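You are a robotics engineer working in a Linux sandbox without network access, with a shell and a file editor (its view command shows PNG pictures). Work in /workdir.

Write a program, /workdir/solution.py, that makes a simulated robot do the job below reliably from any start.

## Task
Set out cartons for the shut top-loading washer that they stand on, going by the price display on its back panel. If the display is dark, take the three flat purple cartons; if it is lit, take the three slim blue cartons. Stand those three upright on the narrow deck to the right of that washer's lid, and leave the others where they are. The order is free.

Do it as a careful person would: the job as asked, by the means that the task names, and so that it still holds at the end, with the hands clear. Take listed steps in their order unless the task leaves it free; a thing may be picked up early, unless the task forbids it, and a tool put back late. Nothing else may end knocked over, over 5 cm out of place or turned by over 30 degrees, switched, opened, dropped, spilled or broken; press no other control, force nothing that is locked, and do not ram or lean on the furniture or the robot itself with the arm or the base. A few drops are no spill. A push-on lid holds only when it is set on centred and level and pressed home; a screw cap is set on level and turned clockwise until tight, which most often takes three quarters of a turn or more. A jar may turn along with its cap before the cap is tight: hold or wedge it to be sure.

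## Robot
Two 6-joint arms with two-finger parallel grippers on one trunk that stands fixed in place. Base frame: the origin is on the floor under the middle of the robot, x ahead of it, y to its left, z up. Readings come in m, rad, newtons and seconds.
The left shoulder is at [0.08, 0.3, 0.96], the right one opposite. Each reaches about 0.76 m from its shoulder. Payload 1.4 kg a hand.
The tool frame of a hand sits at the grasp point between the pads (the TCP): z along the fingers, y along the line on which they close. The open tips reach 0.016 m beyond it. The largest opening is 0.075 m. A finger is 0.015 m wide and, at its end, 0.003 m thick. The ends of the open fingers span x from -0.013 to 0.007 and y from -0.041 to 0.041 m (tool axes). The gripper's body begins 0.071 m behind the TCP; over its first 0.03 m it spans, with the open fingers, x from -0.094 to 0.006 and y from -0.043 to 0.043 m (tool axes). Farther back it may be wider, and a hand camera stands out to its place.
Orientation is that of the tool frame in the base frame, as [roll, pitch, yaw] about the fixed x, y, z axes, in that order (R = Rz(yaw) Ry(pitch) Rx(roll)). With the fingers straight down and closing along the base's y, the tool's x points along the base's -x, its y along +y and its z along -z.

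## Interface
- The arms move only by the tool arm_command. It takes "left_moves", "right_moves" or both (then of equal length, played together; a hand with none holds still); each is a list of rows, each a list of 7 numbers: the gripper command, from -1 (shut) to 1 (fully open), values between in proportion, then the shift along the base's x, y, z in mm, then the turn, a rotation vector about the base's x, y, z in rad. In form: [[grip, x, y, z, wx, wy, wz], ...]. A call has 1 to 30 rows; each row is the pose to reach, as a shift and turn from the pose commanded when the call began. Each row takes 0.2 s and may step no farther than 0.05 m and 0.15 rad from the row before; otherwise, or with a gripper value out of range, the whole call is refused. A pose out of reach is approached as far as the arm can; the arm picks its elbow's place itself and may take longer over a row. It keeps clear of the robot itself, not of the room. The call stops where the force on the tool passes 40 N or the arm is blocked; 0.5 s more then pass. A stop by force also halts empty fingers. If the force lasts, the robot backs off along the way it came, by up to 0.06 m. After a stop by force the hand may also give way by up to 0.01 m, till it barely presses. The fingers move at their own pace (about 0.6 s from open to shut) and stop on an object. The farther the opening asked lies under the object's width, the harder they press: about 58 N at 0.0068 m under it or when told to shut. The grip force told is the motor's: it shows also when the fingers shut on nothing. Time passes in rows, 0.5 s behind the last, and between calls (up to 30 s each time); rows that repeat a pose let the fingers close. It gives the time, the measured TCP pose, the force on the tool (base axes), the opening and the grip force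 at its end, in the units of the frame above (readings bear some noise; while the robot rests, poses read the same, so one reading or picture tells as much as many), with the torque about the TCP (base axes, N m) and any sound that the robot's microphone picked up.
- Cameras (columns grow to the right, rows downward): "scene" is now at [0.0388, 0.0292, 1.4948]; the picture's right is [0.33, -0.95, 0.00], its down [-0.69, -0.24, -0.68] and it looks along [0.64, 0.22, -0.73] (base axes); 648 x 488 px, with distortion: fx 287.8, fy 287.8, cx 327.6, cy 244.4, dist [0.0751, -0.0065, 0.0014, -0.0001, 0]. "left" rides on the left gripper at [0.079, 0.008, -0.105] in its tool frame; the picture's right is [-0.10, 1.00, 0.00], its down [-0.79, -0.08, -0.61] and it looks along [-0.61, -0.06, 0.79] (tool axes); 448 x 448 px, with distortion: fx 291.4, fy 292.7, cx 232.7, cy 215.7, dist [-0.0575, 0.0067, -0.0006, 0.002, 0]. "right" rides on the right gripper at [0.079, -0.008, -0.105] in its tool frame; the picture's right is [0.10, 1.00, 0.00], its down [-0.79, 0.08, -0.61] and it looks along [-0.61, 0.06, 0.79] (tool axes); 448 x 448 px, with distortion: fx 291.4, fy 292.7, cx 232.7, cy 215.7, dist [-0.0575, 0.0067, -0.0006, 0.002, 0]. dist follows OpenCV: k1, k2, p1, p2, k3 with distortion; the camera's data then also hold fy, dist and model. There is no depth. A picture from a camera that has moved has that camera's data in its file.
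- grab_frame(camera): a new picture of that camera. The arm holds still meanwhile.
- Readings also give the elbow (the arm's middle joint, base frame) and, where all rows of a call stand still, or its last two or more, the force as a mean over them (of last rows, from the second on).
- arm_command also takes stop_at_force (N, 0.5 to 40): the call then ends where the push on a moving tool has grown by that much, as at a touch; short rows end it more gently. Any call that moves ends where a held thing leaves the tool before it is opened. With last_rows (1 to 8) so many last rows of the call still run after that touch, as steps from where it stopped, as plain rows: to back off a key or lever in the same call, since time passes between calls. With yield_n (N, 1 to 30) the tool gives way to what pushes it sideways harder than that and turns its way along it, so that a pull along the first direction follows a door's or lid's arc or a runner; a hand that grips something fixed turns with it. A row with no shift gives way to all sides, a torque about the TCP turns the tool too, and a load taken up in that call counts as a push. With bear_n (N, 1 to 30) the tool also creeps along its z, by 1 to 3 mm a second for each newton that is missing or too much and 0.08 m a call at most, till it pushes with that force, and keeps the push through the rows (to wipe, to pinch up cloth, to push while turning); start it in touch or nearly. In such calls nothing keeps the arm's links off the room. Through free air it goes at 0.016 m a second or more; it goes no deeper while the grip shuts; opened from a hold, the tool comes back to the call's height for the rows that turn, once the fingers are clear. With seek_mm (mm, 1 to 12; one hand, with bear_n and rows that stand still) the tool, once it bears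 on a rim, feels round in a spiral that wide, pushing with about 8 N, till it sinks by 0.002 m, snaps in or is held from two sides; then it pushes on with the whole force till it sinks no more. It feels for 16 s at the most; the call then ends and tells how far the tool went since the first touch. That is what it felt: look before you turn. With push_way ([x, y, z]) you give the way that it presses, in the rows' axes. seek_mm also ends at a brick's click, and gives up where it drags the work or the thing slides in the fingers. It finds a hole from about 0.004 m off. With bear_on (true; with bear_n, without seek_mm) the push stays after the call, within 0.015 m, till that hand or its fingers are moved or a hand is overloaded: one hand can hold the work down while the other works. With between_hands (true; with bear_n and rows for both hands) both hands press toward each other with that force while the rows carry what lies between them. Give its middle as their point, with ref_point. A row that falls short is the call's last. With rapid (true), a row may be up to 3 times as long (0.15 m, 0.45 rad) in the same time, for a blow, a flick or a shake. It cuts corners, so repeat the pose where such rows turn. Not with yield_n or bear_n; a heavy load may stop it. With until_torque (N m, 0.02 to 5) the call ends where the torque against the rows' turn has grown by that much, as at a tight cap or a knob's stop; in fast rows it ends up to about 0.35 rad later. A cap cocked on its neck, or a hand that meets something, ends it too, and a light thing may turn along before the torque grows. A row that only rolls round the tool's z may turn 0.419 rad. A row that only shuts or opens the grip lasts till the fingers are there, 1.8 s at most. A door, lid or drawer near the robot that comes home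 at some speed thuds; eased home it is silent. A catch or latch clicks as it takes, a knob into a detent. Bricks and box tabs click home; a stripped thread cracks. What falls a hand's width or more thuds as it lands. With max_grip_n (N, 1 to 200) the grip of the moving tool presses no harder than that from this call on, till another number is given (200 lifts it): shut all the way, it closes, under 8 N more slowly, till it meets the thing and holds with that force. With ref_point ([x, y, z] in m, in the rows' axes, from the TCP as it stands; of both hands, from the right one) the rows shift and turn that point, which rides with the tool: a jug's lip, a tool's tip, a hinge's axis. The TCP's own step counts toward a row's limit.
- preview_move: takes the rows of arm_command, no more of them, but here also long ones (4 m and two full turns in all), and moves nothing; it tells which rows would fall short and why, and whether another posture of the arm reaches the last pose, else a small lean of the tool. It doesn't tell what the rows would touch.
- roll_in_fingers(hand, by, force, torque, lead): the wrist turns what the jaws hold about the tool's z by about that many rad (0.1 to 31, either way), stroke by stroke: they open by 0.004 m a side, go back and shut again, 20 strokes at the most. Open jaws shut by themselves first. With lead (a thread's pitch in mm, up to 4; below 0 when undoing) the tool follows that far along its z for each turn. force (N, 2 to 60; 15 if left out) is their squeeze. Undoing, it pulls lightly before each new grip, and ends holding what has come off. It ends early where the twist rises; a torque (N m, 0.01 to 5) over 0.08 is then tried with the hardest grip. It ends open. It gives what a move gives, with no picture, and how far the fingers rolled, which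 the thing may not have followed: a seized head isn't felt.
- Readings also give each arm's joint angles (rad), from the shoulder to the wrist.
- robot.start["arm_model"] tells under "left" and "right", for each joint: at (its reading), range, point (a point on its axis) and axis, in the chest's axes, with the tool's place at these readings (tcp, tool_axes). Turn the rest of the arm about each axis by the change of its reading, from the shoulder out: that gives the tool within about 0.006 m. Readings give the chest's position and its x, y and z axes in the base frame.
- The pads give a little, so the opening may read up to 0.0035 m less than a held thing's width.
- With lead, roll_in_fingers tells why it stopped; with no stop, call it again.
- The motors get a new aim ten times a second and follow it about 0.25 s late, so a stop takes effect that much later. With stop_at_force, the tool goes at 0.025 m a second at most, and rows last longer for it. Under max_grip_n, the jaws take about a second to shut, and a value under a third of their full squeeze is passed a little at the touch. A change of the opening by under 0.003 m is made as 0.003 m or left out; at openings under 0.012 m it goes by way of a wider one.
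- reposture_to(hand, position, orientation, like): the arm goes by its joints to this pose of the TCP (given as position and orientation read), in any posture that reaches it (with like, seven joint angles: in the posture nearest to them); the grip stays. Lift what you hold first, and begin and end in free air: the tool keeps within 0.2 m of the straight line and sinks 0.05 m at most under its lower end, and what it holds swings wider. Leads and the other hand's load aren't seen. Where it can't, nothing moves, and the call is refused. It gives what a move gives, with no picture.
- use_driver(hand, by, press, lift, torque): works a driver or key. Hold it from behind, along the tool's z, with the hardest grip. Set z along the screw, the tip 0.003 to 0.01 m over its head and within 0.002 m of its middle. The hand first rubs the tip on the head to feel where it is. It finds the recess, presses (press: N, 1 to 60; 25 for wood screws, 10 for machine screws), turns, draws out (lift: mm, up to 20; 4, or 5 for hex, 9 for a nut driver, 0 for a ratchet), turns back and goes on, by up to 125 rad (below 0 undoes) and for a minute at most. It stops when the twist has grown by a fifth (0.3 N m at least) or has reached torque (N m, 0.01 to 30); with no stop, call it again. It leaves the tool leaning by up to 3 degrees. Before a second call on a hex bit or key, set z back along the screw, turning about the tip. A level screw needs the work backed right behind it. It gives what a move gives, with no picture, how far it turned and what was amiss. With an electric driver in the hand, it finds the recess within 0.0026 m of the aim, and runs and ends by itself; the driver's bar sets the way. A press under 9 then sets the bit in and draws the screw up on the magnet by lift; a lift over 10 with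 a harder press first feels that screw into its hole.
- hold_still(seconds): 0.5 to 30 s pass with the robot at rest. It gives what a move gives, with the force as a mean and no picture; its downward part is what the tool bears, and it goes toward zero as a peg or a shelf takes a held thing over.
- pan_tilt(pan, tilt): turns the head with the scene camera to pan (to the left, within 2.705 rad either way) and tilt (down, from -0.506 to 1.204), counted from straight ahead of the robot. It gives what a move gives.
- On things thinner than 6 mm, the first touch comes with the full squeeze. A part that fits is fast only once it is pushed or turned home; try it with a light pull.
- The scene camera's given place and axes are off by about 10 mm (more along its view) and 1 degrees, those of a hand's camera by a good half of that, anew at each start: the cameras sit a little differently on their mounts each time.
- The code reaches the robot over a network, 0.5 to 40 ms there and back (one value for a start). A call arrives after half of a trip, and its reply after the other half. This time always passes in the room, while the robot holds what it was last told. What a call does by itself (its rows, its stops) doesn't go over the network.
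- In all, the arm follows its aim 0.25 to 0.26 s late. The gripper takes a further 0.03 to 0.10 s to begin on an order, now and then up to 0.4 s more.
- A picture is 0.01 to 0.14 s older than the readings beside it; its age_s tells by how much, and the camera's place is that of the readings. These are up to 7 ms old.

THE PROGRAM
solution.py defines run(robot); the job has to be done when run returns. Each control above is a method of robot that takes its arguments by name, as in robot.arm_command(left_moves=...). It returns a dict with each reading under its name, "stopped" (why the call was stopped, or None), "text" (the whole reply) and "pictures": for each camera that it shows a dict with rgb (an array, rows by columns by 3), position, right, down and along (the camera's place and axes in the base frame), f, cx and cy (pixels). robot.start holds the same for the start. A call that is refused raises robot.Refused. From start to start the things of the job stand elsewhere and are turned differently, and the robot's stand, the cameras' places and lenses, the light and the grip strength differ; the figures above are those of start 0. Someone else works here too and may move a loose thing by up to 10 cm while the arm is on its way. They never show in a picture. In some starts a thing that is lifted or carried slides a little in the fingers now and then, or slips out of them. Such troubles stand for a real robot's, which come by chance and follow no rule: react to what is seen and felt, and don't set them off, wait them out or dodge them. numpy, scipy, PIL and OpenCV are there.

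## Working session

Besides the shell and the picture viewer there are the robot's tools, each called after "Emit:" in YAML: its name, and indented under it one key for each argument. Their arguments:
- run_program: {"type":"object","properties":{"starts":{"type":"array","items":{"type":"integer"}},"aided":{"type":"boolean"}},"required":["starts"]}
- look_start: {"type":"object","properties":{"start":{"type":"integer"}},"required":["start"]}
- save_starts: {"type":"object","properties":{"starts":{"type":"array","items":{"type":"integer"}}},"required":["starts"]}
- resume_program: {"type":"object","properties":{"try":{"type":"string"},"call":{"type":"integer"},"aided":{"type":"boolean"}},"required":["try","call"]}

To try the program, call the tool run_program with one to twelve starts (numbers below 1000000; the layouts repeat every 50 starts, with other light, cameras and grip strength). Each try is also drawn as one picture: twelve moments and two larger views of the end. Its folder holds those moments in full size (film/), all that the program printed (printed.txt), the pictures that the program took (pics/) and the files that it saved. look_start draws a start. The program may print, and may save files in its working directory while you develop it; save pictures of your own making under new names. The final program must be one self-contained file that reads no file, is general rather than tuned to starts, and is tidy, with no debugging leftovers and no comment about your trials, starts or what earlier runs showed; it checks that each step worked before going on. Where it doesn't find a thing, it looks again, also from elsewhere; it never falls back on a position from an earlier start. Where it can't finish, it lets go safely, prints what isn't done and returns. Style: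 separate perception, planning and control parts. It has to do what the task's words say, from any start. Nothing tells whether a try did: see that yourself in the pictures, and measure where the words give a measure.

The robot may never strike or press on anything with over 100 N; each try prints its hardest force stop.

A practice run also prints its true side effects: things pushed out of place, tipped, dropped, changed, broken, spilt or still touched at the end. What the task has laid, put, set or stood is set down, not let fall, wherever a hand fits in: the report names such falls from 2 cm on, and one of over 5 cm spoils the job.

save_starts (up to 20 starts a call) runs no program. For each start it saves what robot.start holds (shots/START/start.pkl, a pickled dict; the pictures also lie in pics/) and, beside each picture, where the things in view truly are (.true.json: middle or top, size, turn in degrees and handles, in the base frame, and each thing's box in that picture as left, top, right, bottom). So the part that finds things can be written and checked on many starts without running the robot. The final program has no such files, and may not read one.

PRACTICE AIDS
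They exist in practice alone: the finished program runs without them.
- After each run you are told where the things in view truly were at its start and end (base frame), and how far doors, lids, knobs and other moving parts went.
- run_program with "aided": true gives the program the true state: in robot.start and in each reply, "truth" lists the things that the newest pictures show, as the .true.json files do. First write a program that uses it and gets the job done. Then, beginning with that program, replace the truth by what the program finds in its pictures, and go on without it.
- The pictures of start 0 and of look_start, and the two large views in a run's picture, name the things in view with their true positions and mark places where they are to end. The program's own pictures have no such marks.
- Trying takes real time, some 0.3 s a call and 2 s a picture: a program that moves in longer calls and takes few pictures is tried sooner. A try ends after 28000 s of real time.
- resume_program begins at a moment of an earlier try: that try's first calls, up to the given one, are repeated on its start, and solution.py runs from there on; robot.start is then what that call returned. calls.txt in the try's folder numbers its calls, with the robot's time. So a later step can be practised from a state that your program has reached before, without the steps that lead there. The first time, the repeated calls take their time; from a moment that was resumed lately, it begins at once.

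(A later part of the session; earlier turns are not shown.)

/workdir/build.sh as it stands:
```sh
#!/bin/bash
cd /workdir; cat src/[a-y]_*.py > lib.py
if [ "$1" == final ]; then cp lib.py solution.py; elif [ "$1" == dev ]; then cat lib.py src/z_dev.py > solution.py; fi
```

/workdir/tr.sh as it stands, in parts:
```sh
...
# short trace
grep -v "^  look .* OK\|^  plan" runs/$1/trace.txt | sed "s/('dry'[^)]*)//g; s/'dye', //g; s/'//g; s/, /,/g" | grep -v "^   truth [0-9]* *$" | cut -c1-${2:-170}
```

Emit:
run_program:
  starts: [513,1018,2027,3032,4036,5041,6045,7009,8014,9023,10030,11047]

```text
start 513: the program ran to its end; ended at 218 s after 123 calls; force stops 0; side effects: none; picture: runs/019_start513/film.png
truly, at the start (base frame, m): dye catcher box middle [0.532, 0.076, 0.984], turned -14.0 degrees; washer five deck top [0.605, -0.07, 0.908], turned -90.0 degrees; dye catcher box middle [0.579, 0.154, 0.984], turned -21.0 degrees; dye catcher box middle [0.58, 0.314, 0.984], turned 26.0 degrees; washer five lid middle [0.608, 0.207, 0.915], turned to -0.0 degrees (shut 0.0, open 99.0); washer six lid middle [0.608, -0.451, 0.915], turned to -0.0 degrees (shut 0.0, open 99.0); dryer sheet box middle [0.726, 0.33, 0.932], turned -90.0 degrees; dryer sheet box middle [0.726, 0.22, 0.932], turned -90.0 degrees
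truly, at the end (base frame, m): dye catcher box middle [0.708, -0.069, 0.973], turned 0.0 degrees; dye catcher box middle [0.564, -0.071, 0.973], turned -15.0 degrees; dye catcher box middle [0.448, -0.07, 0.973], turned -91.0 degrees; washer six lid middle [0.608, -0.451, 0.915], turned to -0.0 degrees (shut 0.0, open 99.0)
truly, parts that move: washer five lid turns from 0 (shut) to 99 (open) degrees: -0 at the start, -0 to -0 on the way, -0 at the end; washer six lid turns from 0 (shut) to 99 (open) degrees: -0 at the start, -0 to -0 on the way, -0 at the end; washer five cold button slides from 0 (shut) to 2 (open) mm: -0 at the start, -0 to -0 on the way, -0 at the end; washer five heavy button slides from 0 (shut) to 2 (open) mm: -0 at the start, -0 to -0 on the way, -0 at the end; washer five warm button slides from 0 (shut) to 2 (open) mm: -0 at the start, -0 to -0 on the way, -0 at the end; washer five rinse button slides from 0 (shut) to 2 (open) mm: -0 at the start, -0 to -0 on the way, -0 at the end; washer five start button slides from 0 (shut) to 2 (open) mm: -0 at the start, -0 to -0 on the way, -0 at the end; washer five hot button slides from 0 (shut) to 2 (open) mm: -0 at the start, -0 to -0 on the way, -0 at the end
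The display is lit: the slim blue cartons are wanted.
Done: the three cartons stand on the deck.

start 1018: the program ran to its end; ended at 208 s after 113 calls; force stops 0; side effects: none; picture: runs/019_start1018/film.png
truly, at the start (base frame, m): dye catcher box middle [0.54, 0.083, 0.984], turned 0.0 degrees; washer five deck top [0.655, -0.02, 0.908], turned -90.0 degrees; dye catcher box middle [0.595, 0.171, 0.984], turned 112.0 degrees; dye catcher box middle [0.561, 0.431, 0.984], turned -180.0 degrees; washer five lid middle [0.658, 0.257, 0.915], turned to -0.0 degrees (shut 0.0, open 99.0); washer six lid middle [0.658, -0.401, 0.915], turned to -0.0 degrees (shut 0.0, open 99.0); dryer sheet box middle [0.73, 0.353, 0.932], turned -90.0 degrees; dryer sheet box middle [0.73, 0.243, 0.932], turned -90.0 degrees
truly, at the end (base frame, m): dye catcher box middle [0.739, -0.017, 0.973], turned 15.0 degrees; dye catcher box middle [0.615, -0.02, 0.973], turned 164.0 degrees; dye catcher box middle [0.499, -0.022, 0.973], turned 90.0 degrees; washer six lid middle [0.658, -0.401, 0.915], turned to -0.0 degrees (shut 0.0, open 99.0)
truly, parts that move: washer five lid turns from 0 (shut) to 99 (open) degrees: -0 at the start, -0 to -0 on the way, -0 at the end; washer six lid turns from 0 (shut) to 99 (open) degrees: -0 at the start, -0 to -0 on the way, -0 at the end; washer five gentle button slides from 0 (shut) to 2 (open) mm: -0 at the start, -0 to -0 on the way, -0 at the end; washer five rinse button slides from 0 (shut) to 2 (open) mm: -0 at the start, -0 to -0 on the way, -0 at the end; washer five hot button slides from 0 (shut) to 2 (open) mm: -0 at the start, -0 to -0 on the way, -0 at the end; washer five heavy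 button slides from 0 (shut) to 2 (open) mm: -0 at the start, -0 to -0 on the way, -0 at the end; washer five warm button slides from 0 (shut) to 2 (open) mm: -0 at the start, -0 to -0 on the way, -0 at the end; washer five cold button slides from 0 (shut) to 2 (open) mm: -0 at the start, -0 to -0 on the way, -0 at the end
The display is lit: the slim blue cartons are wanted.
Done: the three cartons stand on the deck.

start 2027: the program ran to its end; ended at 308 s after 173 calls; force stops 0; side effects: none; picture: runs/019_start2027/film.png
truly, at the start (base frame, m): dye catcher box middle [0.47, 0.055, 0.984], turned -172.0 degrees; washer five deck top [0.605, -0.12, 0.908], turned -90.0 degrees; dye catcher box middle [0.59, 0.035, 0.984], turned 157.0 degrees; dye catcher box middle [0.529, 0.299, 0.984], turned -154.0 degrees; washer five lid middle [0.608, 0.157, 0.915], turned to -0.0 degrees (shut 0.0, open 99.0); washer six lid middle [0.608, -0.501, 0.915], turned to -0.0 degrees (shut 0.0, open 99.0); dryer sheet box middle [0.713, 0.28, 0.932], turned -90.0 degrees; dryer sheet box middle [0.713, 0.17, 0.932], turned -90.0 degrees
truly, at the end (base frame, m): dye catcher box middle [0.707, -0.121, 0.973], turned -164.0 degrees; washer five deck top [0.605, -0.12, 0.908], turned -90.0 degrees; dye catcher box middle [0.565, -0.132, 0.973], turned 179.0 degrees; dye catcher box middle [0.451, -0.122, 0.973], turned 89.0 degrees; washer six lid middle [0.608, -0.501, 0.915], turned to -0.0 degrees (shut 0.0, open 99.0)
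truly, parts that move: washer five lid turns from 0 (shut) to 99 (open) degrees: -0 at the start, -0 to -0 on the way, -0 at the end; washer six lid turns from 0 (shut) to 99 (open) degrees: -0 at the start, -0 to -0 on the way, -0 at the end; washer five gentle button slides from 0 (shut) to 2 (open) mm: -0 at the start, -0 to -0 on the way, -0 at the end; washer five rinse button slides from 0 (shut) to 2 (open) mm: -0 at the start, -0 to -0 on the way, -0 at the end; washer five heavy button slides from 0 (shut) to 2 (open) mm: -0 at the start, -0 to -0 on the way, -0 at the end; washer five hot button slides from 0 (shut) to 2 (open) mm: -0 at the start, -0 to -0 on the way, -0 at the end; washer five warm button slides from 0 (shut) to 2 (open) mm: -0 at the start, -0 to -0 on the way, -0 at the end; washer five cold button slides from 0 (shut) to 2 (open) mm: -0 at the start, -0 to -0 on the way, -0 at the end
The display is lit: the slim blue cartons are wanted.
Setting the carton down on the way: it has slid in the fingers.
Setting the carton down on the way: it has slid in the fingers.
Done: the three cartons stand on the deck.

start 3032: the program ran to its end; ended at 278 s after 154 calls; force stops 0; side effects: none; picture: runs/019_start3032/film.png
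truly, at the start (base frame, m): dye catcher box middle [0.475, 0.001, 0.984], turned 132.0 degrees; washer five deck top [0.605, -0.12, 0.908], turned -90.0 degrees; dye catcher box middle [0.568, 0.172, 0.984], turned 175.0 degrees; dye catcher box middle [0.612, 0.293, 0.984], turned 99.0 degrees; washer five lid middle [0.608, 0.157, 0.915], turned to -0.0 degrees (shut 0.0, open 99.0); washer six lid middle [0.608, -0.501, 0.915], turned to -0.0 degrees (shut 0.0, open 99.0); dryer sheet box middle [0.734, 0.28, 0.932], turned -90.0 degrees
truly, at the end (base frame, m): dye catcher box middle [0.707, -0.131, 0.973], turned 179.0 degrees; dye catcher box middle [0.568, -0.12, 0.973], turned 165.0 degrees; dye catcher box middle [0.452, -0.123, 0.973], turned 89.0 degrees; washer six lid middle [0.608, -0.501, 0.915], turned to -0.0 degrees (shut 0.0, open 99.0)
truly, parts that move: washer five lid turns from 0 (shut) to 99 (open) degrees: -0 at the start, -0 to -0 on the way, -0 at the end; washer six lid turns from 0 (shut) to 99 (open) degrees: -0 at the start, -0 to -0 on the way, -0 at the end; washer five gentle button slides from 0 (shut) to 2 (open) mm: -0 at the start, -0 to -0 on the way, -0 at the end; washer five rinse button slides from 0 (shut) to 2 (open) mm: -0 at the start, -0 to -0 on the way, -0 at the end; washer five hot button slides from 0 (shut) to 2 (open) mm: -0 at the start, -0 to -0 on the way, -0 at the end; washer five heavy button slides from 0 (shut) to 2 (open) mm: -0 at the start, -0 to -0 on the way, -0 at the end; washer five warm button slides from 0 (shut) to 2 (open) mm: -0 at the start, -0 to -0 on the way, -0 at the end; washer five cold button slides from 0 (shut) to 2 (open) mm: -0 at the start, -0 to -0 on the way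, -0 at the end
The display is lit: the slim blue cartons are wanted.
Done: the three cartons stand on the deck.

start 4036: the program ran to its end; ended at 313 s after 175 calls; force stops 0; side effects: none; picture: runs/019_start4036/film.png
truly, at the start (base frame, m): dye catcher box middle [0.556, 0.09, 0.984], turned 52.0 degrees; washer five deck top [0.655, -0.12, 0.908], turned -90.0 degrees; dye catcher box middle [0.704, 0.128, 0.984], turned -87.0 degrees; dye catcher box middle [0.58, 0.183, 0.984], turned -1.0 degrees; washer five lid middle [0.658, 0.157, 0.915], turned to -0.0 degrees (shut 0.0, open 99.0); washer six lid middle [0.658, -0.501, 0.915], turned to -0.0 degrees (shut 0.0, open 99.0)
truly, at the end (base frame, m): dye catcher box middle [0.737, -0.117, 0.973], turned 15.0 degrees; dye catcher box middle [0.52, -0.12, 0.973], turned -44.0 degrees; dye catcher box middle [0.617, -0.118, 0.973], turned -45.0 degrees; washer six lid middle [0.658, -0.501, 0.915], turned to -0.0 degrees (shut 0.0, open 99.0)
truly, parts that move: washer five lid turns from 0 (shut) to 99 (open) degrees: -0 at the start, -0 to -0 on the way, -0 at the end; washer six lid turns from 0 (shut) to 99 (open) degrees: -0 at the start, -0 to -0 on the way, -0 at the end; washer five rinse button slides from 0 (shut) to 2 (open) mm: -0 at the start, -0 to -0 on the way, -0 at the end; washer five heavy button slides from 0 (shut) to 2 (open) mm: -0 at the start, -0 to -0 on the way, -0 at the end; washer five gentle button slides from 0 (shut) to 2 (open) mm: -0 at the start, -0 to -0 on the way, -0 at the end; washer five warm button slides from 0 (shut) to 2 (open) mm: -0 at the start, -0 to -0 on the way, -0 at the end; washer five cold button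 slides from 0 (shut) to 2 (open) mm: -0 at the start, -0 to -0 on the way, -0 at the end; washer five hot button slides from 0 (shut) to 2 (open) mm: -0 at the start, -0 to -0 on the way, -0 at the end
The display is lit: the slim blue cartons are wanted.
Setting the carton down on the way: it has slid in the fingers.
Setting the carton down on the way: it has slid in the fingers.
Done: the three cartons stand on the deck.

start 5041: the program ran to its end; ended at 229 s after 132 calls; force stops 0; side effects: none; picture: runs/019_start5041/film.png
truly, at the start (base frame, m): dye catcher box middle [0.468, 0.086, 0.984], turned -103.0 degrees; washer five deck top [0.605, -0.07, 0.908], turned -90.0 degrees; dye catcher box middle [0.578, 0.148, 0.984], turned 76.0 degrees; dye catcher box middle [0.519, 0.34, 0.984], turned -155.0 degrees; washer five lid middle [0.608, 0.207, 0.915], turned to -0.0 degrees (shut 0.0, open 99.0); washer six lid middle [0.608, -0.451, 0.915], turned to -0.0 degrees (shut 0.0, open 99.0); dryer sheet box middle [0.68, 0.344, 0.932], turned -90.0 degrees; dryer sheet box middle [0.68, 0.234, 0.932], turned -90.0 degrees; dryer sheet box middle [0.68, 0.124, 0.932], turned -90.0 degrees
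truly, at the end (base frame, m): dye catcher box middle [0.566, -0.079, 0.973], turned -179.0 degrees; dye catcher box middle [0.708, -0.067, 0.973], turned 0.0 degrees; dye catcher box middle [0.452, -0.071, 0.973], turned 90.0 degrees; washer six lid middle [0.608, -0.451, 0.915], turned to -0.0 degrees (shut 0.0, open 99.0)
truly, parts that move: washer five lid turns from 0 (shut) to 99 (open) degrees: -0 at the start, -0 to -0 on the way, -0 at the end; washer six lid turns from 0 (shut) to 99 (open) degrees: -0 at the start, -0 to -0 on the way, -0 at the end; washer five rinse button slides from 0 (shut) to 2 (open) mm: -0 at the start, -0 to -0 on the way, -0 at the end; washer five gentle button slides from 0 (shut) to 2 (open) mm: -0 at the start, -0 to -0 on the way, -0 at the end; washer five heavy button slides from 0 (shut) to 2 (open) mm: -0 at the start, -0 to -0 on the way, -0 at the end; washer five warm button slides from 0 (shut) to 2 (open) mm: -0 at the start, -0 to -0 on the way, -0 at the end; washer five hot button slides from 0 (shut) to 2 (open) mm: -0 at the start, -0 to -0 on the way, -0 at the end; washer five cold button slides from 0 (shut) to 2 (open) mm: -0 at the start, -0 to -0 on the way, -0 at the end
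The display is lit: the slim blue cartons are wanted.
Done: the three cartons stand on the deck.

start 6045: the program ran to its end; ended at 225 s after 127 calls; force stops 0; side effects: none; picture: runs/019_start6045/film.png
truly, at the start (base frame, m): dye catcher box middle [0.6, 0.014, 0.984], turned 1.0 degrees; washer five deck top [0.605, -0.12, 0.908], turned -90.0 degrees; dye catcher box middle [0.556, 0.174, 0.984], turned -84.0 degrees; dye catcher box middle [0.508, 0.264, 0.984], turned -163.0 degrees; washer five lid middle [0.608, 0.157, 0.915], turned to -0.0 degrees (shut 0.0, open 99.0); washer six lid middle [0.608, -0.501, 0.915], turned to -0.0 degrees (shut 0.0, open 99.0); dryer sheet box middle [0.68, 0.329, 0.932], turned -90.0 degrees; dryer sheet box middle [0.68, 0.219, 0.932], turned -90.0 degrees; dryer sheet box middle [0.68, 0.109, 0.932], turned -90.0 degrees
truly, at the end (base frame, m): dye catcher box middle [0.705, -0.121, 0.973], turned 16.0 degrees; washer five deck top [0.605, -0.12, 0.908], turned -90.0 degrees; dye catcher box middle [0.567, -0.129, 0.973], turned -180.0 degrees; dye catcher box middle [0.45, -0.12, 0.973], turned 88.0 degrees; washer six lid middle [0.608, -0.501, 0.915], turned to -0.0 degrees (shut 0.0, open 99.0)
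truly, parts that move: washer five lid turns from 0 (shut) to 99 (open) degrees: -0 at the start, -0 to -0 on the way, -0 at the end; washer six lid turns from 0 (shut) to 99 (open) degrees: -0 at the start, -0 to -0 on the way, -0 at the end; washer five heavy button slides from 0 (shut) to 2 (open) mm: -0 at the start, -0 to -0 on the way, -0 at the end; washer five start button slides from 0 (shut) to 2 (open) mm: -0 at the start, -0 to -0 on the way, -0 at the end; washer five rinse button slides from 0 (shut) to 2 (open) mm: -0 at the start, -0 to -0 on the way, -0 at the end; washer five cold button slides from 0 (shut) to 2 (open) mm: -0 at the start, -0 to -0 on the way, -0 at the end; washer five warm button slides from 0 (shut) to 2 (open) mm: -0 at the start, -0 to -0 on the way, -0 at the end; washer five gentle button slides from 0 (shut) to 2 (open) mm: -0 at the start, -0 to -0 on the way, -0 at the end
The display is lit: the slim blue cartons are wanted.
Done: the three cartons stand on the deck.

start 7009: the program ran to its end; ended at 228 s after 125 calls; force stops 0; side effects: none; picture: runs/019_start7009/film.png
truly, at the start (base frame, m): dye catcher box middle [0.59, 0.117, 0.984], turned 6.0 degrees; washer five deck top [0.605, -0.07, 0.908], turned -90.0 degrees; dye catcher box middle [0.489, 0.259, 0.984], turned -46.0 degrees; dye catcher box middle [0.609, 0.329, 0.984], turned 53.0 degrees; washer five lid middle [0.608, 0.207, 0.915], turned to -0.0 degrees (shut 0.0, open 99.0); washer six lid middle [0.608, -0.451, 0.915], turned to -0.0 degrees (shut 0.0, open 99.0); dryer sheet box middle [0.707, 0.22, 0.932], turned -90.0 degrees; dryer sheet box middle [0.707, 0.33, 0.932], turned -90.0 degrees; dryer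 sheet box middle [0.707, 0.11, 0.932], turned -90.0 degrees
truly, at the end (base frame, m): dye catcher box middle [0.707, -0.069, 0.973], turned 0.0 degrees; dye catcher box middle [0.565, -0.071, 0.973], turned -16.0 degrees; dye catcher box middle [0.451, -0.071, 0.973], turned -91.0 degrees; washer six lid middle [0.608, -0.451, 0.915], turned to -0.0 degrees (shut 0.0, open 99.0)
truly, parts that move: washer five lid turns from 0 (shut) to 99 (open) degrees: -0 at the start, -0 to -0 on the way, -0 at the end; washer six lid turns from 0 (shut) to 99 (open) degrees: -0 at the start, -0 to -0 on the way, -0 at the end; washer five hot button slides from 0 (shut) to 2 (open) mm: -0 at the start, -0 to -0 on the way, -0 at the end; washer five warm button slides from 0 (shut) to 2 (open) mm: -0 at the start, -0 to -0 on the way, -0 at the end; washer five gentle button slides from 0 (shut) to 2 (open) mm: -0 at the start, -0 to -0 on the way, -0 at the end; washer five rinse button slides from 0 (shut) to 2 (open) mm: -0 at the start, -0 to -0 on the way, -0 at the end; washer five cold button slides from 0 (shut) to 2 (open) mm: -0 at the start, -0 to -0 on the way, -0 at the end; washer five heavy button slides from 0 (shut) to 2 (open) mm: -0 at the start, -0 to -0 on the way, -0 at the end
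The display is lit: the slim blue cartons are wanted.
Done: the three cartons stand on the deck.

start 8014: the program ran to its end; ended at 262 s after 141 calls; force stops 0; side effects: none; picture: runs/019_start8014/film.png
truly, at the start (base frame, m): dye catcher box middle [0.545, 0.02, 0.984], turned 43.0 degrees; washer five deck top [0.605, -0.12, 0.908], turned -90.0 degrees; dye catcher box middle [0.565, 0.141, 0.984], turned -179.0 degrees; dye catcher box middle [0.502, 0.219, 0.984], turned 36.0 degrees; washer five lid middle [0.608, 0.157, 0.915], turned to -0.0 degrees (shut 0.0, open 99.0); washer six lid middle [0.608, -0.501, 0.915], turned to -0.0 degrees (shut 0.0, open 99.0); dryer sheet box middle [0.711, 0.28, 0.932], turned -90.0 degrees; dryer sheet box middle [0.711, 0.17, 0.932], turned -90.0 degrees
truly, at the end (base frame, m): dye catcher box middle [0.708, -0.119, 0.973], turned 0.0 degrees; washer five deck top [0.605, -0.12, 0.908], turned -90.0 degrees; dye catcher box middle [0.565, -0.131, 0.973], turned 179.0 degrees; dye catcher box middle [0.45, -0.119, 0.973], turned -90.0 degrees; washer six lid middle [0.608, -0.501, 0.915], turned to -0.0 degrees (shut 0.0, open 99.0)
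truly, parts that move: washer five lid turns from 0 (shut) to 99 (open) degrees: -0 at the start, -0 to -0 on the way, -0 at the end; washer six lid turns from 0 (shut) to 99 (open) degrees: -0 at the start, -0 to -0 on the way, -0 at the end; washer five start button slides from 0 (shut) to 2 (open) mm: -0 at the start, -0 to -0 on the way, -0 at the end; washer five heavy button slides from 0 (shut) to 2 (open) mm: -0 at the start, -0 to -0 on the way, -0 at the end; washer five rinse button slides from 0 (shut) to 2 (open) mm: -0 at the start, -0 to -0 on the way, -0 at the end; washer five cold button slides from 0 (shut) to 2 (open) mm: -0 at the start, -0 to -0 on the way, -0 at the end; washer five warm button slides from 0 (shut) to 2 (open) mm: -0 at the start, -0 to -0 on the way, -0 at the end; washer five gentle button slides from 0 (shut) to 2 (open) mm: -0 at the start, -0 to -0 on the way, -0 at the end
The display is lit: the slim blue cartons are wanted.
Done: the three cartons stand on the deck.

start 9023: the program ran to its end; ended at 236 s after 140 calls; force stops 0; side effects: none; picture: runs/019_start9023/film.png
truly, at the start (base frame, m): dye catcher box middle [0.66, 0.173, 0.984], turned -56.0 degrees; washer five deck top [0.655, -0.02, 0.908], turned -90.0 degrees; dye catcher box middle [0.552, 0.221, 0.984], turned -148.0 degrees; dye catcher box middle [0.672, 0.3, 0.984], turned 146.0 degrees; washer five lid middle [0.658, 0.257, 0.915], turned to -0.0 degrees (shut 0.0, open 99.0); washer six lid middle [0.658, -0.401, 0.915], turned to -0.0 degrees (shut 0.0, open 99.0)
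truly, at the end (base frame, m): dye catcher box middle [0.598, -0.023, 0.973], turned -16.0 degrees; washer five deck top [0.655, -0.02, 0.908], turned -90.0 degrees; dye catcher box middle [0.504, -0.02, 0.973], turned 104.0 degrees; dye catcher box middle [0.716, -0.021, 0.973], turned 164.0 degrees; washer six lid middle [0.658, -0.401, 0.915], turned to -0.0 degrees (shut 0.0, open 99.0)
truly, parts that move: washer five lid turns from 0 (shut) to 99 (open) degrees: -0 at the start, -0 to -0 on the way, -0 at the end; washer six lid turns from 0 (shut) to 99 (open) degrees: -0 at the start, -0 to -0 on the way, -0 at the end; washer five gentle button slides from 0 (shut) to 2 (open) mm: -0 at the start, -0 to -0 on the way, -0 at the end; washer five hot button slides from 0 (shut) to 2 (open) mm: -0 at the start, -0 to -0 on the way, -0 at the end; washer five rinse button slides from 0 (shut) to 2 (open) mm: -0 at the start, -0 to -0 on the way, -0 at the end; washer five warm button slides from 0 (shut) to 2 (open) mm: -0 at the start, -0 to -0 on the way, -0 at the end; washer five heavy button slides from 0 (shut) to 2 (open) mm: -0 at the start, -0 to -0 on the way, -0 at the end; washer five cold button slides from 0 (shut) to 2 (open) mm: -0 at the start, -0 to -0 on the way, -0 at the end
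The display is lit: the slim blue cartons are wanted.
Done: the three cartons stand on the deck.

start 10030: the program ran to its end; ended at 250 s after 138 calls; force stops 0; side effects: none; picture: runs/019_start10030/film.png
truly, at the start (base frame, m): dye catcher box middle [0.54, -0.124, 0.984], turned 0.0 degrees; washer five deck top [0.655, -0.22, 0.908], turned -90.0 degrees; dye catcher box middle [0.571, -0.031, 0.984], turned -20.0 degrees; dye catcher box middle [0.559, 0.146, 0.984], turned -167.0 degrees; washer five lid middle [0.658, 0.057, 0.915], turned to -0.0 degrees (shut 0.0, open 99.0)
truly, at the end (base frame, m): dye catcher box middle [0.779, -0.231, 0.973], turned 0.0 degrees; dye catcher box middle [0.655, -0.221, 0.973], turned 0.0 degrees; dye catcher box middle [0.537, -0.211, 0.973], turned 180.0 degrees; washer six lid middle [0.658, -0.601, 0.915], turned to -0.0 degrees (shut 0.0, open 99.0)
truly, parts that move: washer five lid turns from 0 (shut) to 99 (open) degrees: -0 at the start, -0 to -0 on the way, -0 at the end; washer six lid turns from 0 (shut) to 99 (open) degrees: -0 at the start, -0 to -0 on the way, -0 at the end; washer five gentle button slides from 0 (shut) to 2 (open) mm: -0 at the start, -0 to -0 on the way, -0 at the end; washer five rinse button slides from 0 (shut) to 2 (open) mm: -0 at the start, -0 to -0 on the way, -0 at the end; washer five hot button slides from 0 (shut) to 2 (open) mm: -0 at the start, -0 to -0 on the way, -0 at the end; washer five heavy button slides from 0 (shut) to 2 (open) mm: -0 at the start, -0 to -0 on the way, -0 at the end; washer five warm button slides from 0 (shut) to 2 (open) mm: -0 at the start, -0 to -0 on the way, -0 at the end; washer five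 cold button slides from 0 (shut) to 2 (open) mm: -0 at the start, -0 to -0 on the way, -0 at the end
The display is lit: the slim blue cartons are wanted.
Setting the carton down on the way: stopped in row 6 (right hand): the held thing left the tool; the commanded pose is now the measured one.
Letting go and looking again: the carton has slipped out of the fingers.
Done: the three cartons stand on the deck.

start 11047: the program ran to its end; ended at 239 s after 126 calls; force stops 0; side effects: none; picture: runs/019_start11047/film.png
truly, at the start (base frame, m): dye catcher box middle [0.536, 0.124, 0.984], turned -13.0 degrees; washer five deck top [0.555, -0.02, 0.908], turned -90.0 degrees; dye catcher box middle [0.435, 0.209, 0.984], turned -78.0 degrees; dye catcher box middle [0.623, 0.223, 0.984], turned 89.0 degrees; washer five lid middle [0.558, 0.257, 0.915], turned to -0.0 degrees (shut 0.0, open 99.0); washer six lid middle [0.558, -0.401, 0.915], turned to -0.0 degrees (shut 0.0, open 99.0); dryer sheet box middle [0.703, 0.27, 0.932], turned -90.0 degrees; dryer sheet box middle [0.703, 0.38, 0.932], turned -90.0 degrees; dryer sheet box middle [0.703, 0.16, 0.932], turned -90.0 degrees
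truly, at the end (base frame, m): dye catcher box middle [0.43, -0.03, 0.973], turned 0.0 degrees; washer five deck top [0.555, -0.02, 0.908], turned -90.0 degrees; dye catcher box middle [0.68, -0.02, 0.973], turned -31.0 degrees; dye catcher box middle [0.591, -0.017, 0.973], turned -142.0 degrees; washer six lid middle [0.558, -0.401, 0.915], turned to -0.0 degrees (shut 0.0, open 99.0); washer five lid middle [0.558, 0.257, 0.915], turned to -0.0 degrees (shut 0.0, open 99.0)
truly, parts that move: washer five lid turns from 0 (shut) to 99 (open) degrees: -0 at the start, -0 to -0 on the way, -0 at the end; washer six lid turns from 0 (shut) to 99 (open) degrees: -0 at the start, -0 to -0 on the way, -0 at the end; washer five hot button slides from 0 (shut) to 2 (open) mm: -0 at the start, -0 to -0 on the way, -0 at the end; washer five gentle button slides from 0 (shut) to 2 (open) mm: -0 at the start, -0 to -0 on the way, -0 at the end; washer five warm button slides from 0 (shut) to 2 (open) mm: -0 at the start, -0 to -0 on the way, -0 at the end; washer five rinse button slides from 0 (shut) to 2 (open) mm: -0 at the start, -0 to -0 on the way, -0 at the end; washer five heavy button slides from 0 (shut) to 2 (open) mm: -0 at the start, -0 to -0 on the way, -0 at the end; washer five cold button slides from 0 (shut) to 2 (open) mm: -0 at the start, -0 to -0 on the way, -0 at the end
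The display is lit: the slim blue cartons are wanted.
Setting the carton down on the way: the way is blocked.
Letting go and looking again: the arm fell short.
Done: the three cartons stand on the deck.
```

```bash
cd /workdir && export OMP_NUM_THREADS=1; cat > t_end.py <<'E'
import numpy as np
def margins(deck,cs):
    out=[]
    for x,y,a in cs:
        a=np.radians(a); c,s=abs(np.cos(a)),abs(np.sin(a))
        out.append(round(1000*min(.2-abs(x-deck[0])-.045*c-.0175*s,.06-abs(y-deck[1])-.045*s-.0175*c)))
    return out
if __name__=='__main__':
  for k,(d,cs) in {513:((.605,-.07),[(.708,-.069,0),(.564,-.071,-15),(.448,-.07,-91)]),1018:((.655,-.02),[(.739,-.017,15),(.615,-.02,164),(.499,-.022,90)]),
 2027:((.605,-.12),[(.707,-.121,-164),(.565,-.132,179),(.451,-.122,89)]),3032:((.605,-.12),[(.707,-.131,179),(.568,-.12,165),(.452,-.123,89)]),
 4036:((.655,-.12),[(.737,-.117,15),(.52,-.12,-44),(.617,-.118,-45)]),5041:((.605,-.07),[(.566,-.079,-179),(.708,-.067,0),(.452,-.071,90)]),
 6045:((.605,-.12),[(.705,-.121,16),(.567,-.129,180),(.45,-.12,88)]),7009:((.605,-.07),[(.707,-.069,0),(.565,-.071,-16),(.451,-.071,-91)]),
 8014:((.605,-.12),[(.708,-.119,0),(.565,-.131,179),(.45,-.119,-90)]),9023:((.655,-.02),[(.598,-.023,-16),(.504,-.02,104),(.716,-.021,164)]),
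 10030:((.655,-.22),[(.779,-.231,0),(.655,-.221,0),(.537,-.211,180)]),11047:((.555,-.02),[(.43,-.03,0),(.68,-.02,-31),(.591,-.017,-142)])}.items(): print(k,margins(d,cs))
E
python t_end.py; ls runs/019_start11047; grep -n -i "short\|stop" runs/019_start11047/calls.txt | cut -c1-200 | head; head -5 runs/019_start11047/calls.txt | cut -c1-200
```

```text
513 [41, 30, 15]
1018 [28, 31, 13]
2027 [30, 30, 13]
3032 [31, 31, 12]
4036 [28, 16, 14]
5041 [33, 39, 14]
6045 [30, 33, 14]
7009 [41, 30, 14]
8014 [41, 31, 14]
9023 [28, 12, 30]
10030 [31, 41, 33]
11047 [30, 22, 16]
calls.txt
film
film.png
pics
printed.txt
solution.py
1 4.8 s arm_command
2 8.1 s arm_command
3 9.3 s pan_tilt
4 9.3 s grab_frame
5 9.8 s grab_frame
```

View /workdir/runs/019_start11047/film.png

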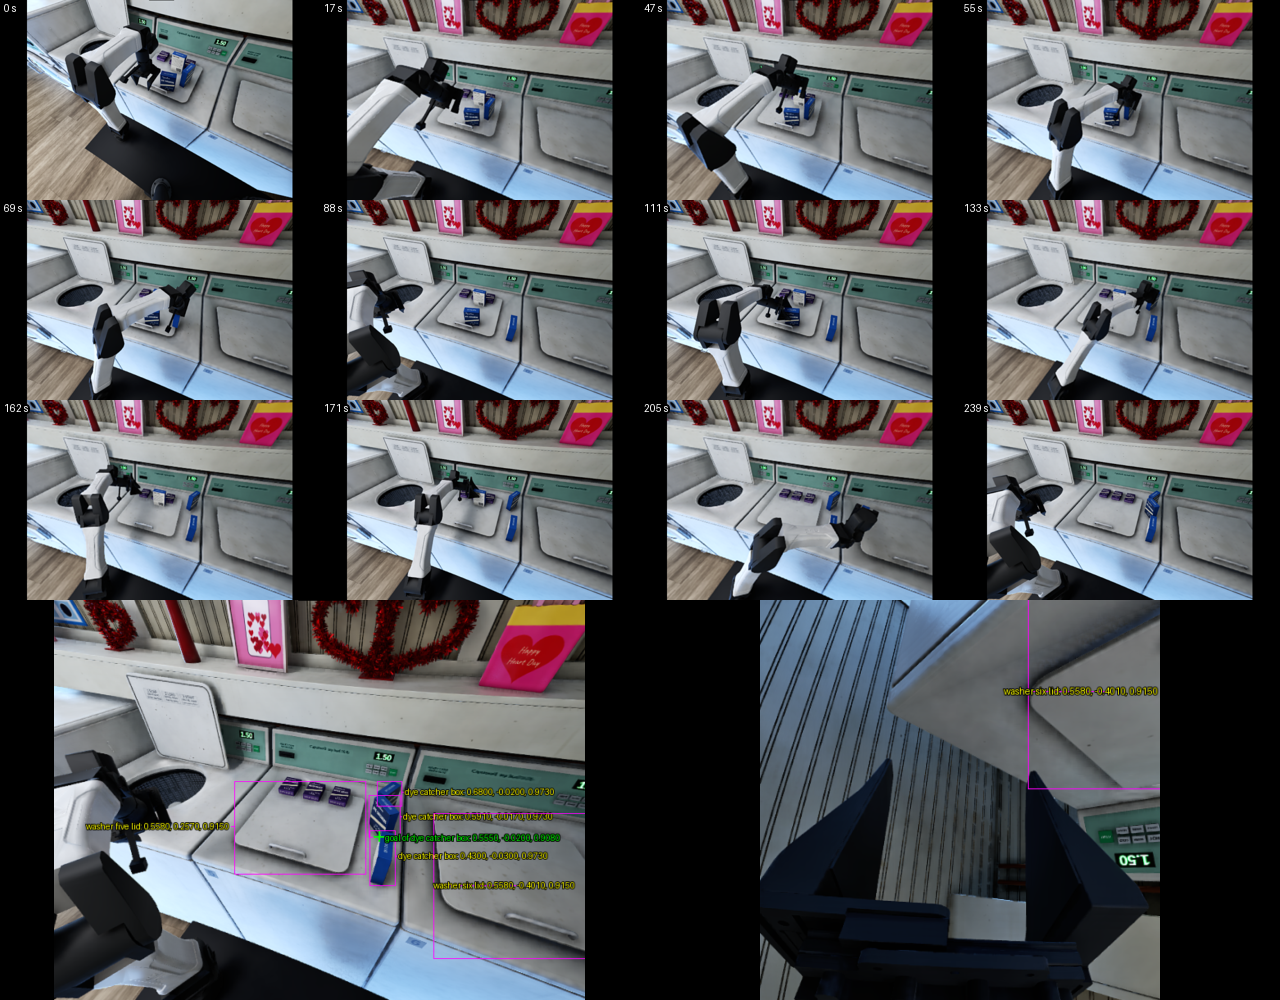

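```bash
cd /workdir && cp solution.py w/final_v1.py && ./build.sh dev
```

```text
(no output)
```

Emit:
run_program:
  starts: [11047]
  aided: true

```text
start 11047: the program ran to its end; ended at 295 s after 165 calls; force stops 0; side effects: none; picture: runs/020_start11047/film.png
truly, at the start (base frame, m): dye catcher box middle [0.536, 0.124, 0.984], turned -13.0 degrees; washer five deck top [0.555, -0.02, 0.908], turned -90.0 degrees; dye catcher box middle [0.435, 0.209, 0.984], turned -78.0 degrees; dye catcher box middle [0.623, 0.223, 0.984], turned 89.0 degrees; washer five lid middle [0.558, 0.257, 0.915], turned to -0.0 degrees (shut 0.0, open 99.0); washer six lid middle [0.558, -0.401, 0.915], turned to -0.0 degrees (shut 0.0, open 99.0); dryer sheet box middle [0.703, 0.27, 0.932], turned -90.0 degrees; dryer sheet box middle [0.703, 0.38, 0.932], turned -90.0 degrees; dryer sheet box middle [0.703, 0.16, 0.932], turned -90.0 degrees
truly, at the end (base frame, m): dye catcher box middle [0.436, -0.033, 0.973], turned -1.0 degrees; washer five deck top [0.555, -0.02, 0.908], turned -90.0 degrees; dye catcher box middle [0.56, -0.02, 0.973], turned -75.0 degrees; dye catcher box middle [0.657, -0.02, 0.973], turned 150.0 degrees; washer six lid middle [0.558, -0.401, 0.915], turned to -0.0 degrees (shut 0.0, open 99.0); washer five lid middle [0.558, 0.257, 0.915], turned to -0.0 degrees (shut 0.0, open 99.0)
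truly, parts that move: washer five lid turns from 0 (shut) to 99 (open) degrees: -0 at the start, -0 to -0 on the way, -0 at the end; washer six lid turns from 0 (shut) to 99 (open) degrees: -0 at the start, -0 to -0 on the way, -0 at the end; washer five hot button slides from 0 (shut) to 2 (open) mm: -0 at the start, -0 to -0 on the way, -0 at the end; washer five gentle button slides from 0 (shut) to 2 (open) mm: -0 at the start, -0 to -0 on the way, -0 at the end; washer five warm button slides from 0 (shut) to 2 (open) mm: -0 at the start, -0 to -0 on the way, -0 at the end; washer five rinse button slides from 0 (shut) to 2 (open) mm: -0 at the start, -0 to -0 on the way, -0 at the end; washer five cold button slides from 0 (shut) to 2 (open) mm: -0 at the start, -0 to -0 on the way, -0 at the end; washer five heavy button slides from 0 (shut) to 2 (open) mm: -0 at the start, -0 to -0 on the way, -0 at the end
The display is lit: the slim blue cartons are wanted.
Setting the carton down on the way: it has slid in the fingers.
Setting the carton down on the way: it has slid in the fingers.
Done: the three cartons stand on the deck.
```

```bash
cd /workdir && cp w/final_v1.py solution.py; r=$(ls -d runs/*_start11047 | tail -1); echo $r; awk '/^MOVE/{n++} n>=3' $r/trace.txt | sed "s/('dry'[^)]*)//g; s/'dye', //g; s/'//g; s/, /,/g" | cut -c1-150 | head -60
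```

```text
runs/020_start11047
MOVE left [666,2,973]133 dip 20 skew 0 open 0.075  cost 0.4 to deck
  look 82 OK 1 [ 1  1 -1] [-0.2 -0.7  0. ] 126/133 0/0 99/111 0/0 11/14 0/0 0/0 [[1,-1,1]]
  look 86 OK 0 [ 1 -1  0] [ 0.2  0.1 -0. ] 95/104 0/0 104/117 0/0 0/0 0/0 0/0 [[1,0,2]]
  fingers 90 0 -> 0.0343 [653,16,998]-44
   truth 93 (665,3,1003,135,0)
  look 93 OK 0 [ 0 -1 -3] [ 0.  -0.1 -0.1] 105/109 0/0 0/0 0/0 0/0 0/0 92/114 held
  est 93 [668,1,1002]-44 tilt [ 4. -0.] hold [-18.  -1.  25.] w 0.0343
  plan [658,-20,973]-30 cost 6.4
   truth 97 (655,-19,997,149,5)
  look 97 OK 0 [ 0  0 -1] [ 0.  -0.1 -0.1] 128/133 0/0 0/0 0/0 0/0 0/0 95/114 held
  est 97 [658,-19,996]-30 tilt [-1.  0.] hold [-18.  -1.  25.] w 0.0343
  plan [658,-20,973]-30 cost 5.8
  lowered 103 [645,-13,997]-29 F [1.3,-2.0,0.3,0.3,-0.1]
   truth 104 (659,-21,974,149,2)
  fingers 105 0.06 -> 0.0602 [645,-12,997]-29
   truth 108 (657,-20,973,150,0)
survey 108 [[438,-34,973]0,[660,-22,973]148,[434,209,984]-77] 6 margins [28,19]
MOVE left [434,209,984]-77 dip 30 skew 5 open 0.075 up cost 1.0 to deck
  look 113 OK 1 [-1  3  6] [-0.3  0.   0.7] 109/116 29/40 85/123 99/125 14/19 0/0 0/0 [[-4,0,2],[-1,-2,0],[1,-2,-1]]
  look 116 OK 2 [ 0 -1 -1] [-0.2  0.1 -0.3] 80/99 52/63 93/111 117/118 10/16 0/0 0/0 [[-5,0,-6],[0,-3,0],[0,-1,-2]]
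  fingers 118 0 -> 0.0343 [431,226,1008]-73
   truth 120 (434,211,987,-73,1)
  look 120 OK 0 [-2  0  0] [ 0.1 -0.   0. ] 88/105 0/0 95/111 8/12 0/0 0/0 104/112 held
  est 120 [432,208,988]-73 tilt [ 0. -1.] hold [-19.  -0.  37.] w 0.0343
  plan [558,-20,973]-75 cost 11.0
  CUT SHORT
  look 121 OK 0 [0 0 0] [-0.  0.  0.] 88/105 0/0 95/111 8/12 0/0 0/0 104/112 held
  est 121 [432,208,988]-73 tilt [ 0. -1.] hold [-18.  -0.  37.] w 0.0343
  plan [477,208,984]-73 cost 14.6
   truth 124 (480,215,998,-73,1)
  look 124 OK 0 [2 2 0] [ 0.1 -0.   0.2] 65/80 0/0 103/116 23/40 0/0 0/0 104/112 held
  est 124 [479,213,1000]-73 tilt [ 0. -0.] hold [-18.  -0.  37.] w 0.0343
  plan [477,208,984]-73 cost 9.1
  lowered 131 [474,223,1023]-73 F [1.7,1.9,3.0,3.6,1.3]
   truth 132 (482,207,984,-73,2)
  fingers 133 0.06 -> 0.0602 [474,223,1023]-73
   truth 136 (484,207,984,-73,0)
survey 136 [[438,-34,973]0,[660,-22,973]148,[482,207,984]-73] 6 margins [28,19]
MOVE left [482,207,984]-73 dip 20 skew 0 open 0.075 up cost 1.7 to deck
  look 141 OK 0 [1 0 0] [ 0.1 -0.1  0. ] 89/99 0/0 102/118 58/58 3/12 0/0 0/0 [[-1,-2,-1],[1,-1,0]]
  look 143 OK 0 [0 0 1] [-0.3 -0.5  0.2] 55/67 0/0 79/118 115/117 17/33 0/0 0/0 [[-1,-3,0],[-1,0,0]]
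  fingers 146 0 -> 0.0343 [477,228,1006]-72
   truth 148 (481,207,997,-73,1)
  look 148 OK 0 [-1 -2 -2] [ 0.1  0.7 -0.5] 57/70 0/0 89/118 9/30 0/0 0/0 99/126 held
  est 148 [480,205,999]-73 tilt [ 1. -1.] hold [-21.   0.  19.] w 0.0343
  plan [558,-20,973]-75 cost 5.4
   truth 151 (522,99,997,-74,2)
  look 151 OK 1 [ 3 -1  0] [0.5 0.  0.4] 49/58 90/96 122/163 0/0 0/0 0/0 94/125 held
  est 151 [522,94,999]-73 tilt [-1. -0.] hold [-21.   0.  19.] w 0.0343
  plan [558,-20,973]-75 cost 4.9
   truth 154 (557,-12,996,-75,2)
  look 154 OK 1 [ 2  3 -3] [ 0.3  0.1 -0.4] 53/57 127/127 143/207 0/0 0/0 0/0 95/126 held
  est 154 [559,-15,998]-75 tilt [-1. -0.] hold [-21.   0.  19.] w 0.0343
  plan [558,-20,973]-75 cost 4.6
  lowered 160 [556,-2,994]-75 F [0.0,0.5,2.8,3.0,0.1]
   truth 161 (559,-21,973,-75,1)
  fingers 162 0.06 -> 0.0602 [557,-2,994]-75
   truth 165 (560,-20,973,-75,0)
survey 165 [[438,-34,973]0,[560,-22,973]-72,[658,-21,973]150] 6 margins [28,10,21]
```

```bash
cd /workdir && cmp solution.py w/final_v1.py && cmp solution.py lib.py && echo same; wc solution.py; ls; ls runs | tail -30
```

```text
same
 1676  9605 83486 solution.py
build.sh
col.py
colstat.py
common.py
dbg.py
dbg2.py
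ed.py
explore_base.py
fing.py
fing2.py
fric.py
fric2.py
geo.py
geo2.py
geo3.py
handerr.py
hull.py
kin.py
lib.py
lib_old.py
looks.py
mos.py
pics
reach.py
runs
shots
solution.py
src
start0
summ.py
survey_t.py
t_chan.py
t_chg.py
t_chg2.py
t_d2.py
t_dec.py
t_dist.py
t_end.py
t_first.py
t_hand.py
t_l3.py
t_load.py
t_load2.py
t_multi.py
t_near.py
t_plan.py
t_prof.py
t_scene.py
t_sim.py
t_why.py
tops.py
tr.sh
w
017_start130
017_start140
017_start142
017_start147
017_start149
018_start140
018_start203
018_start207
018_start211
018_start212
018_start217
018_start224
018_start229
018_start233
018_start238
018_start239
018_start246
019_start10030
019_start1018
019_start11047
019_start2027
019_start3032
019_start4036
019_start5041
019_start513
019_start6045
019_start7009
019_start8014
019_start9023
020_start11047
```

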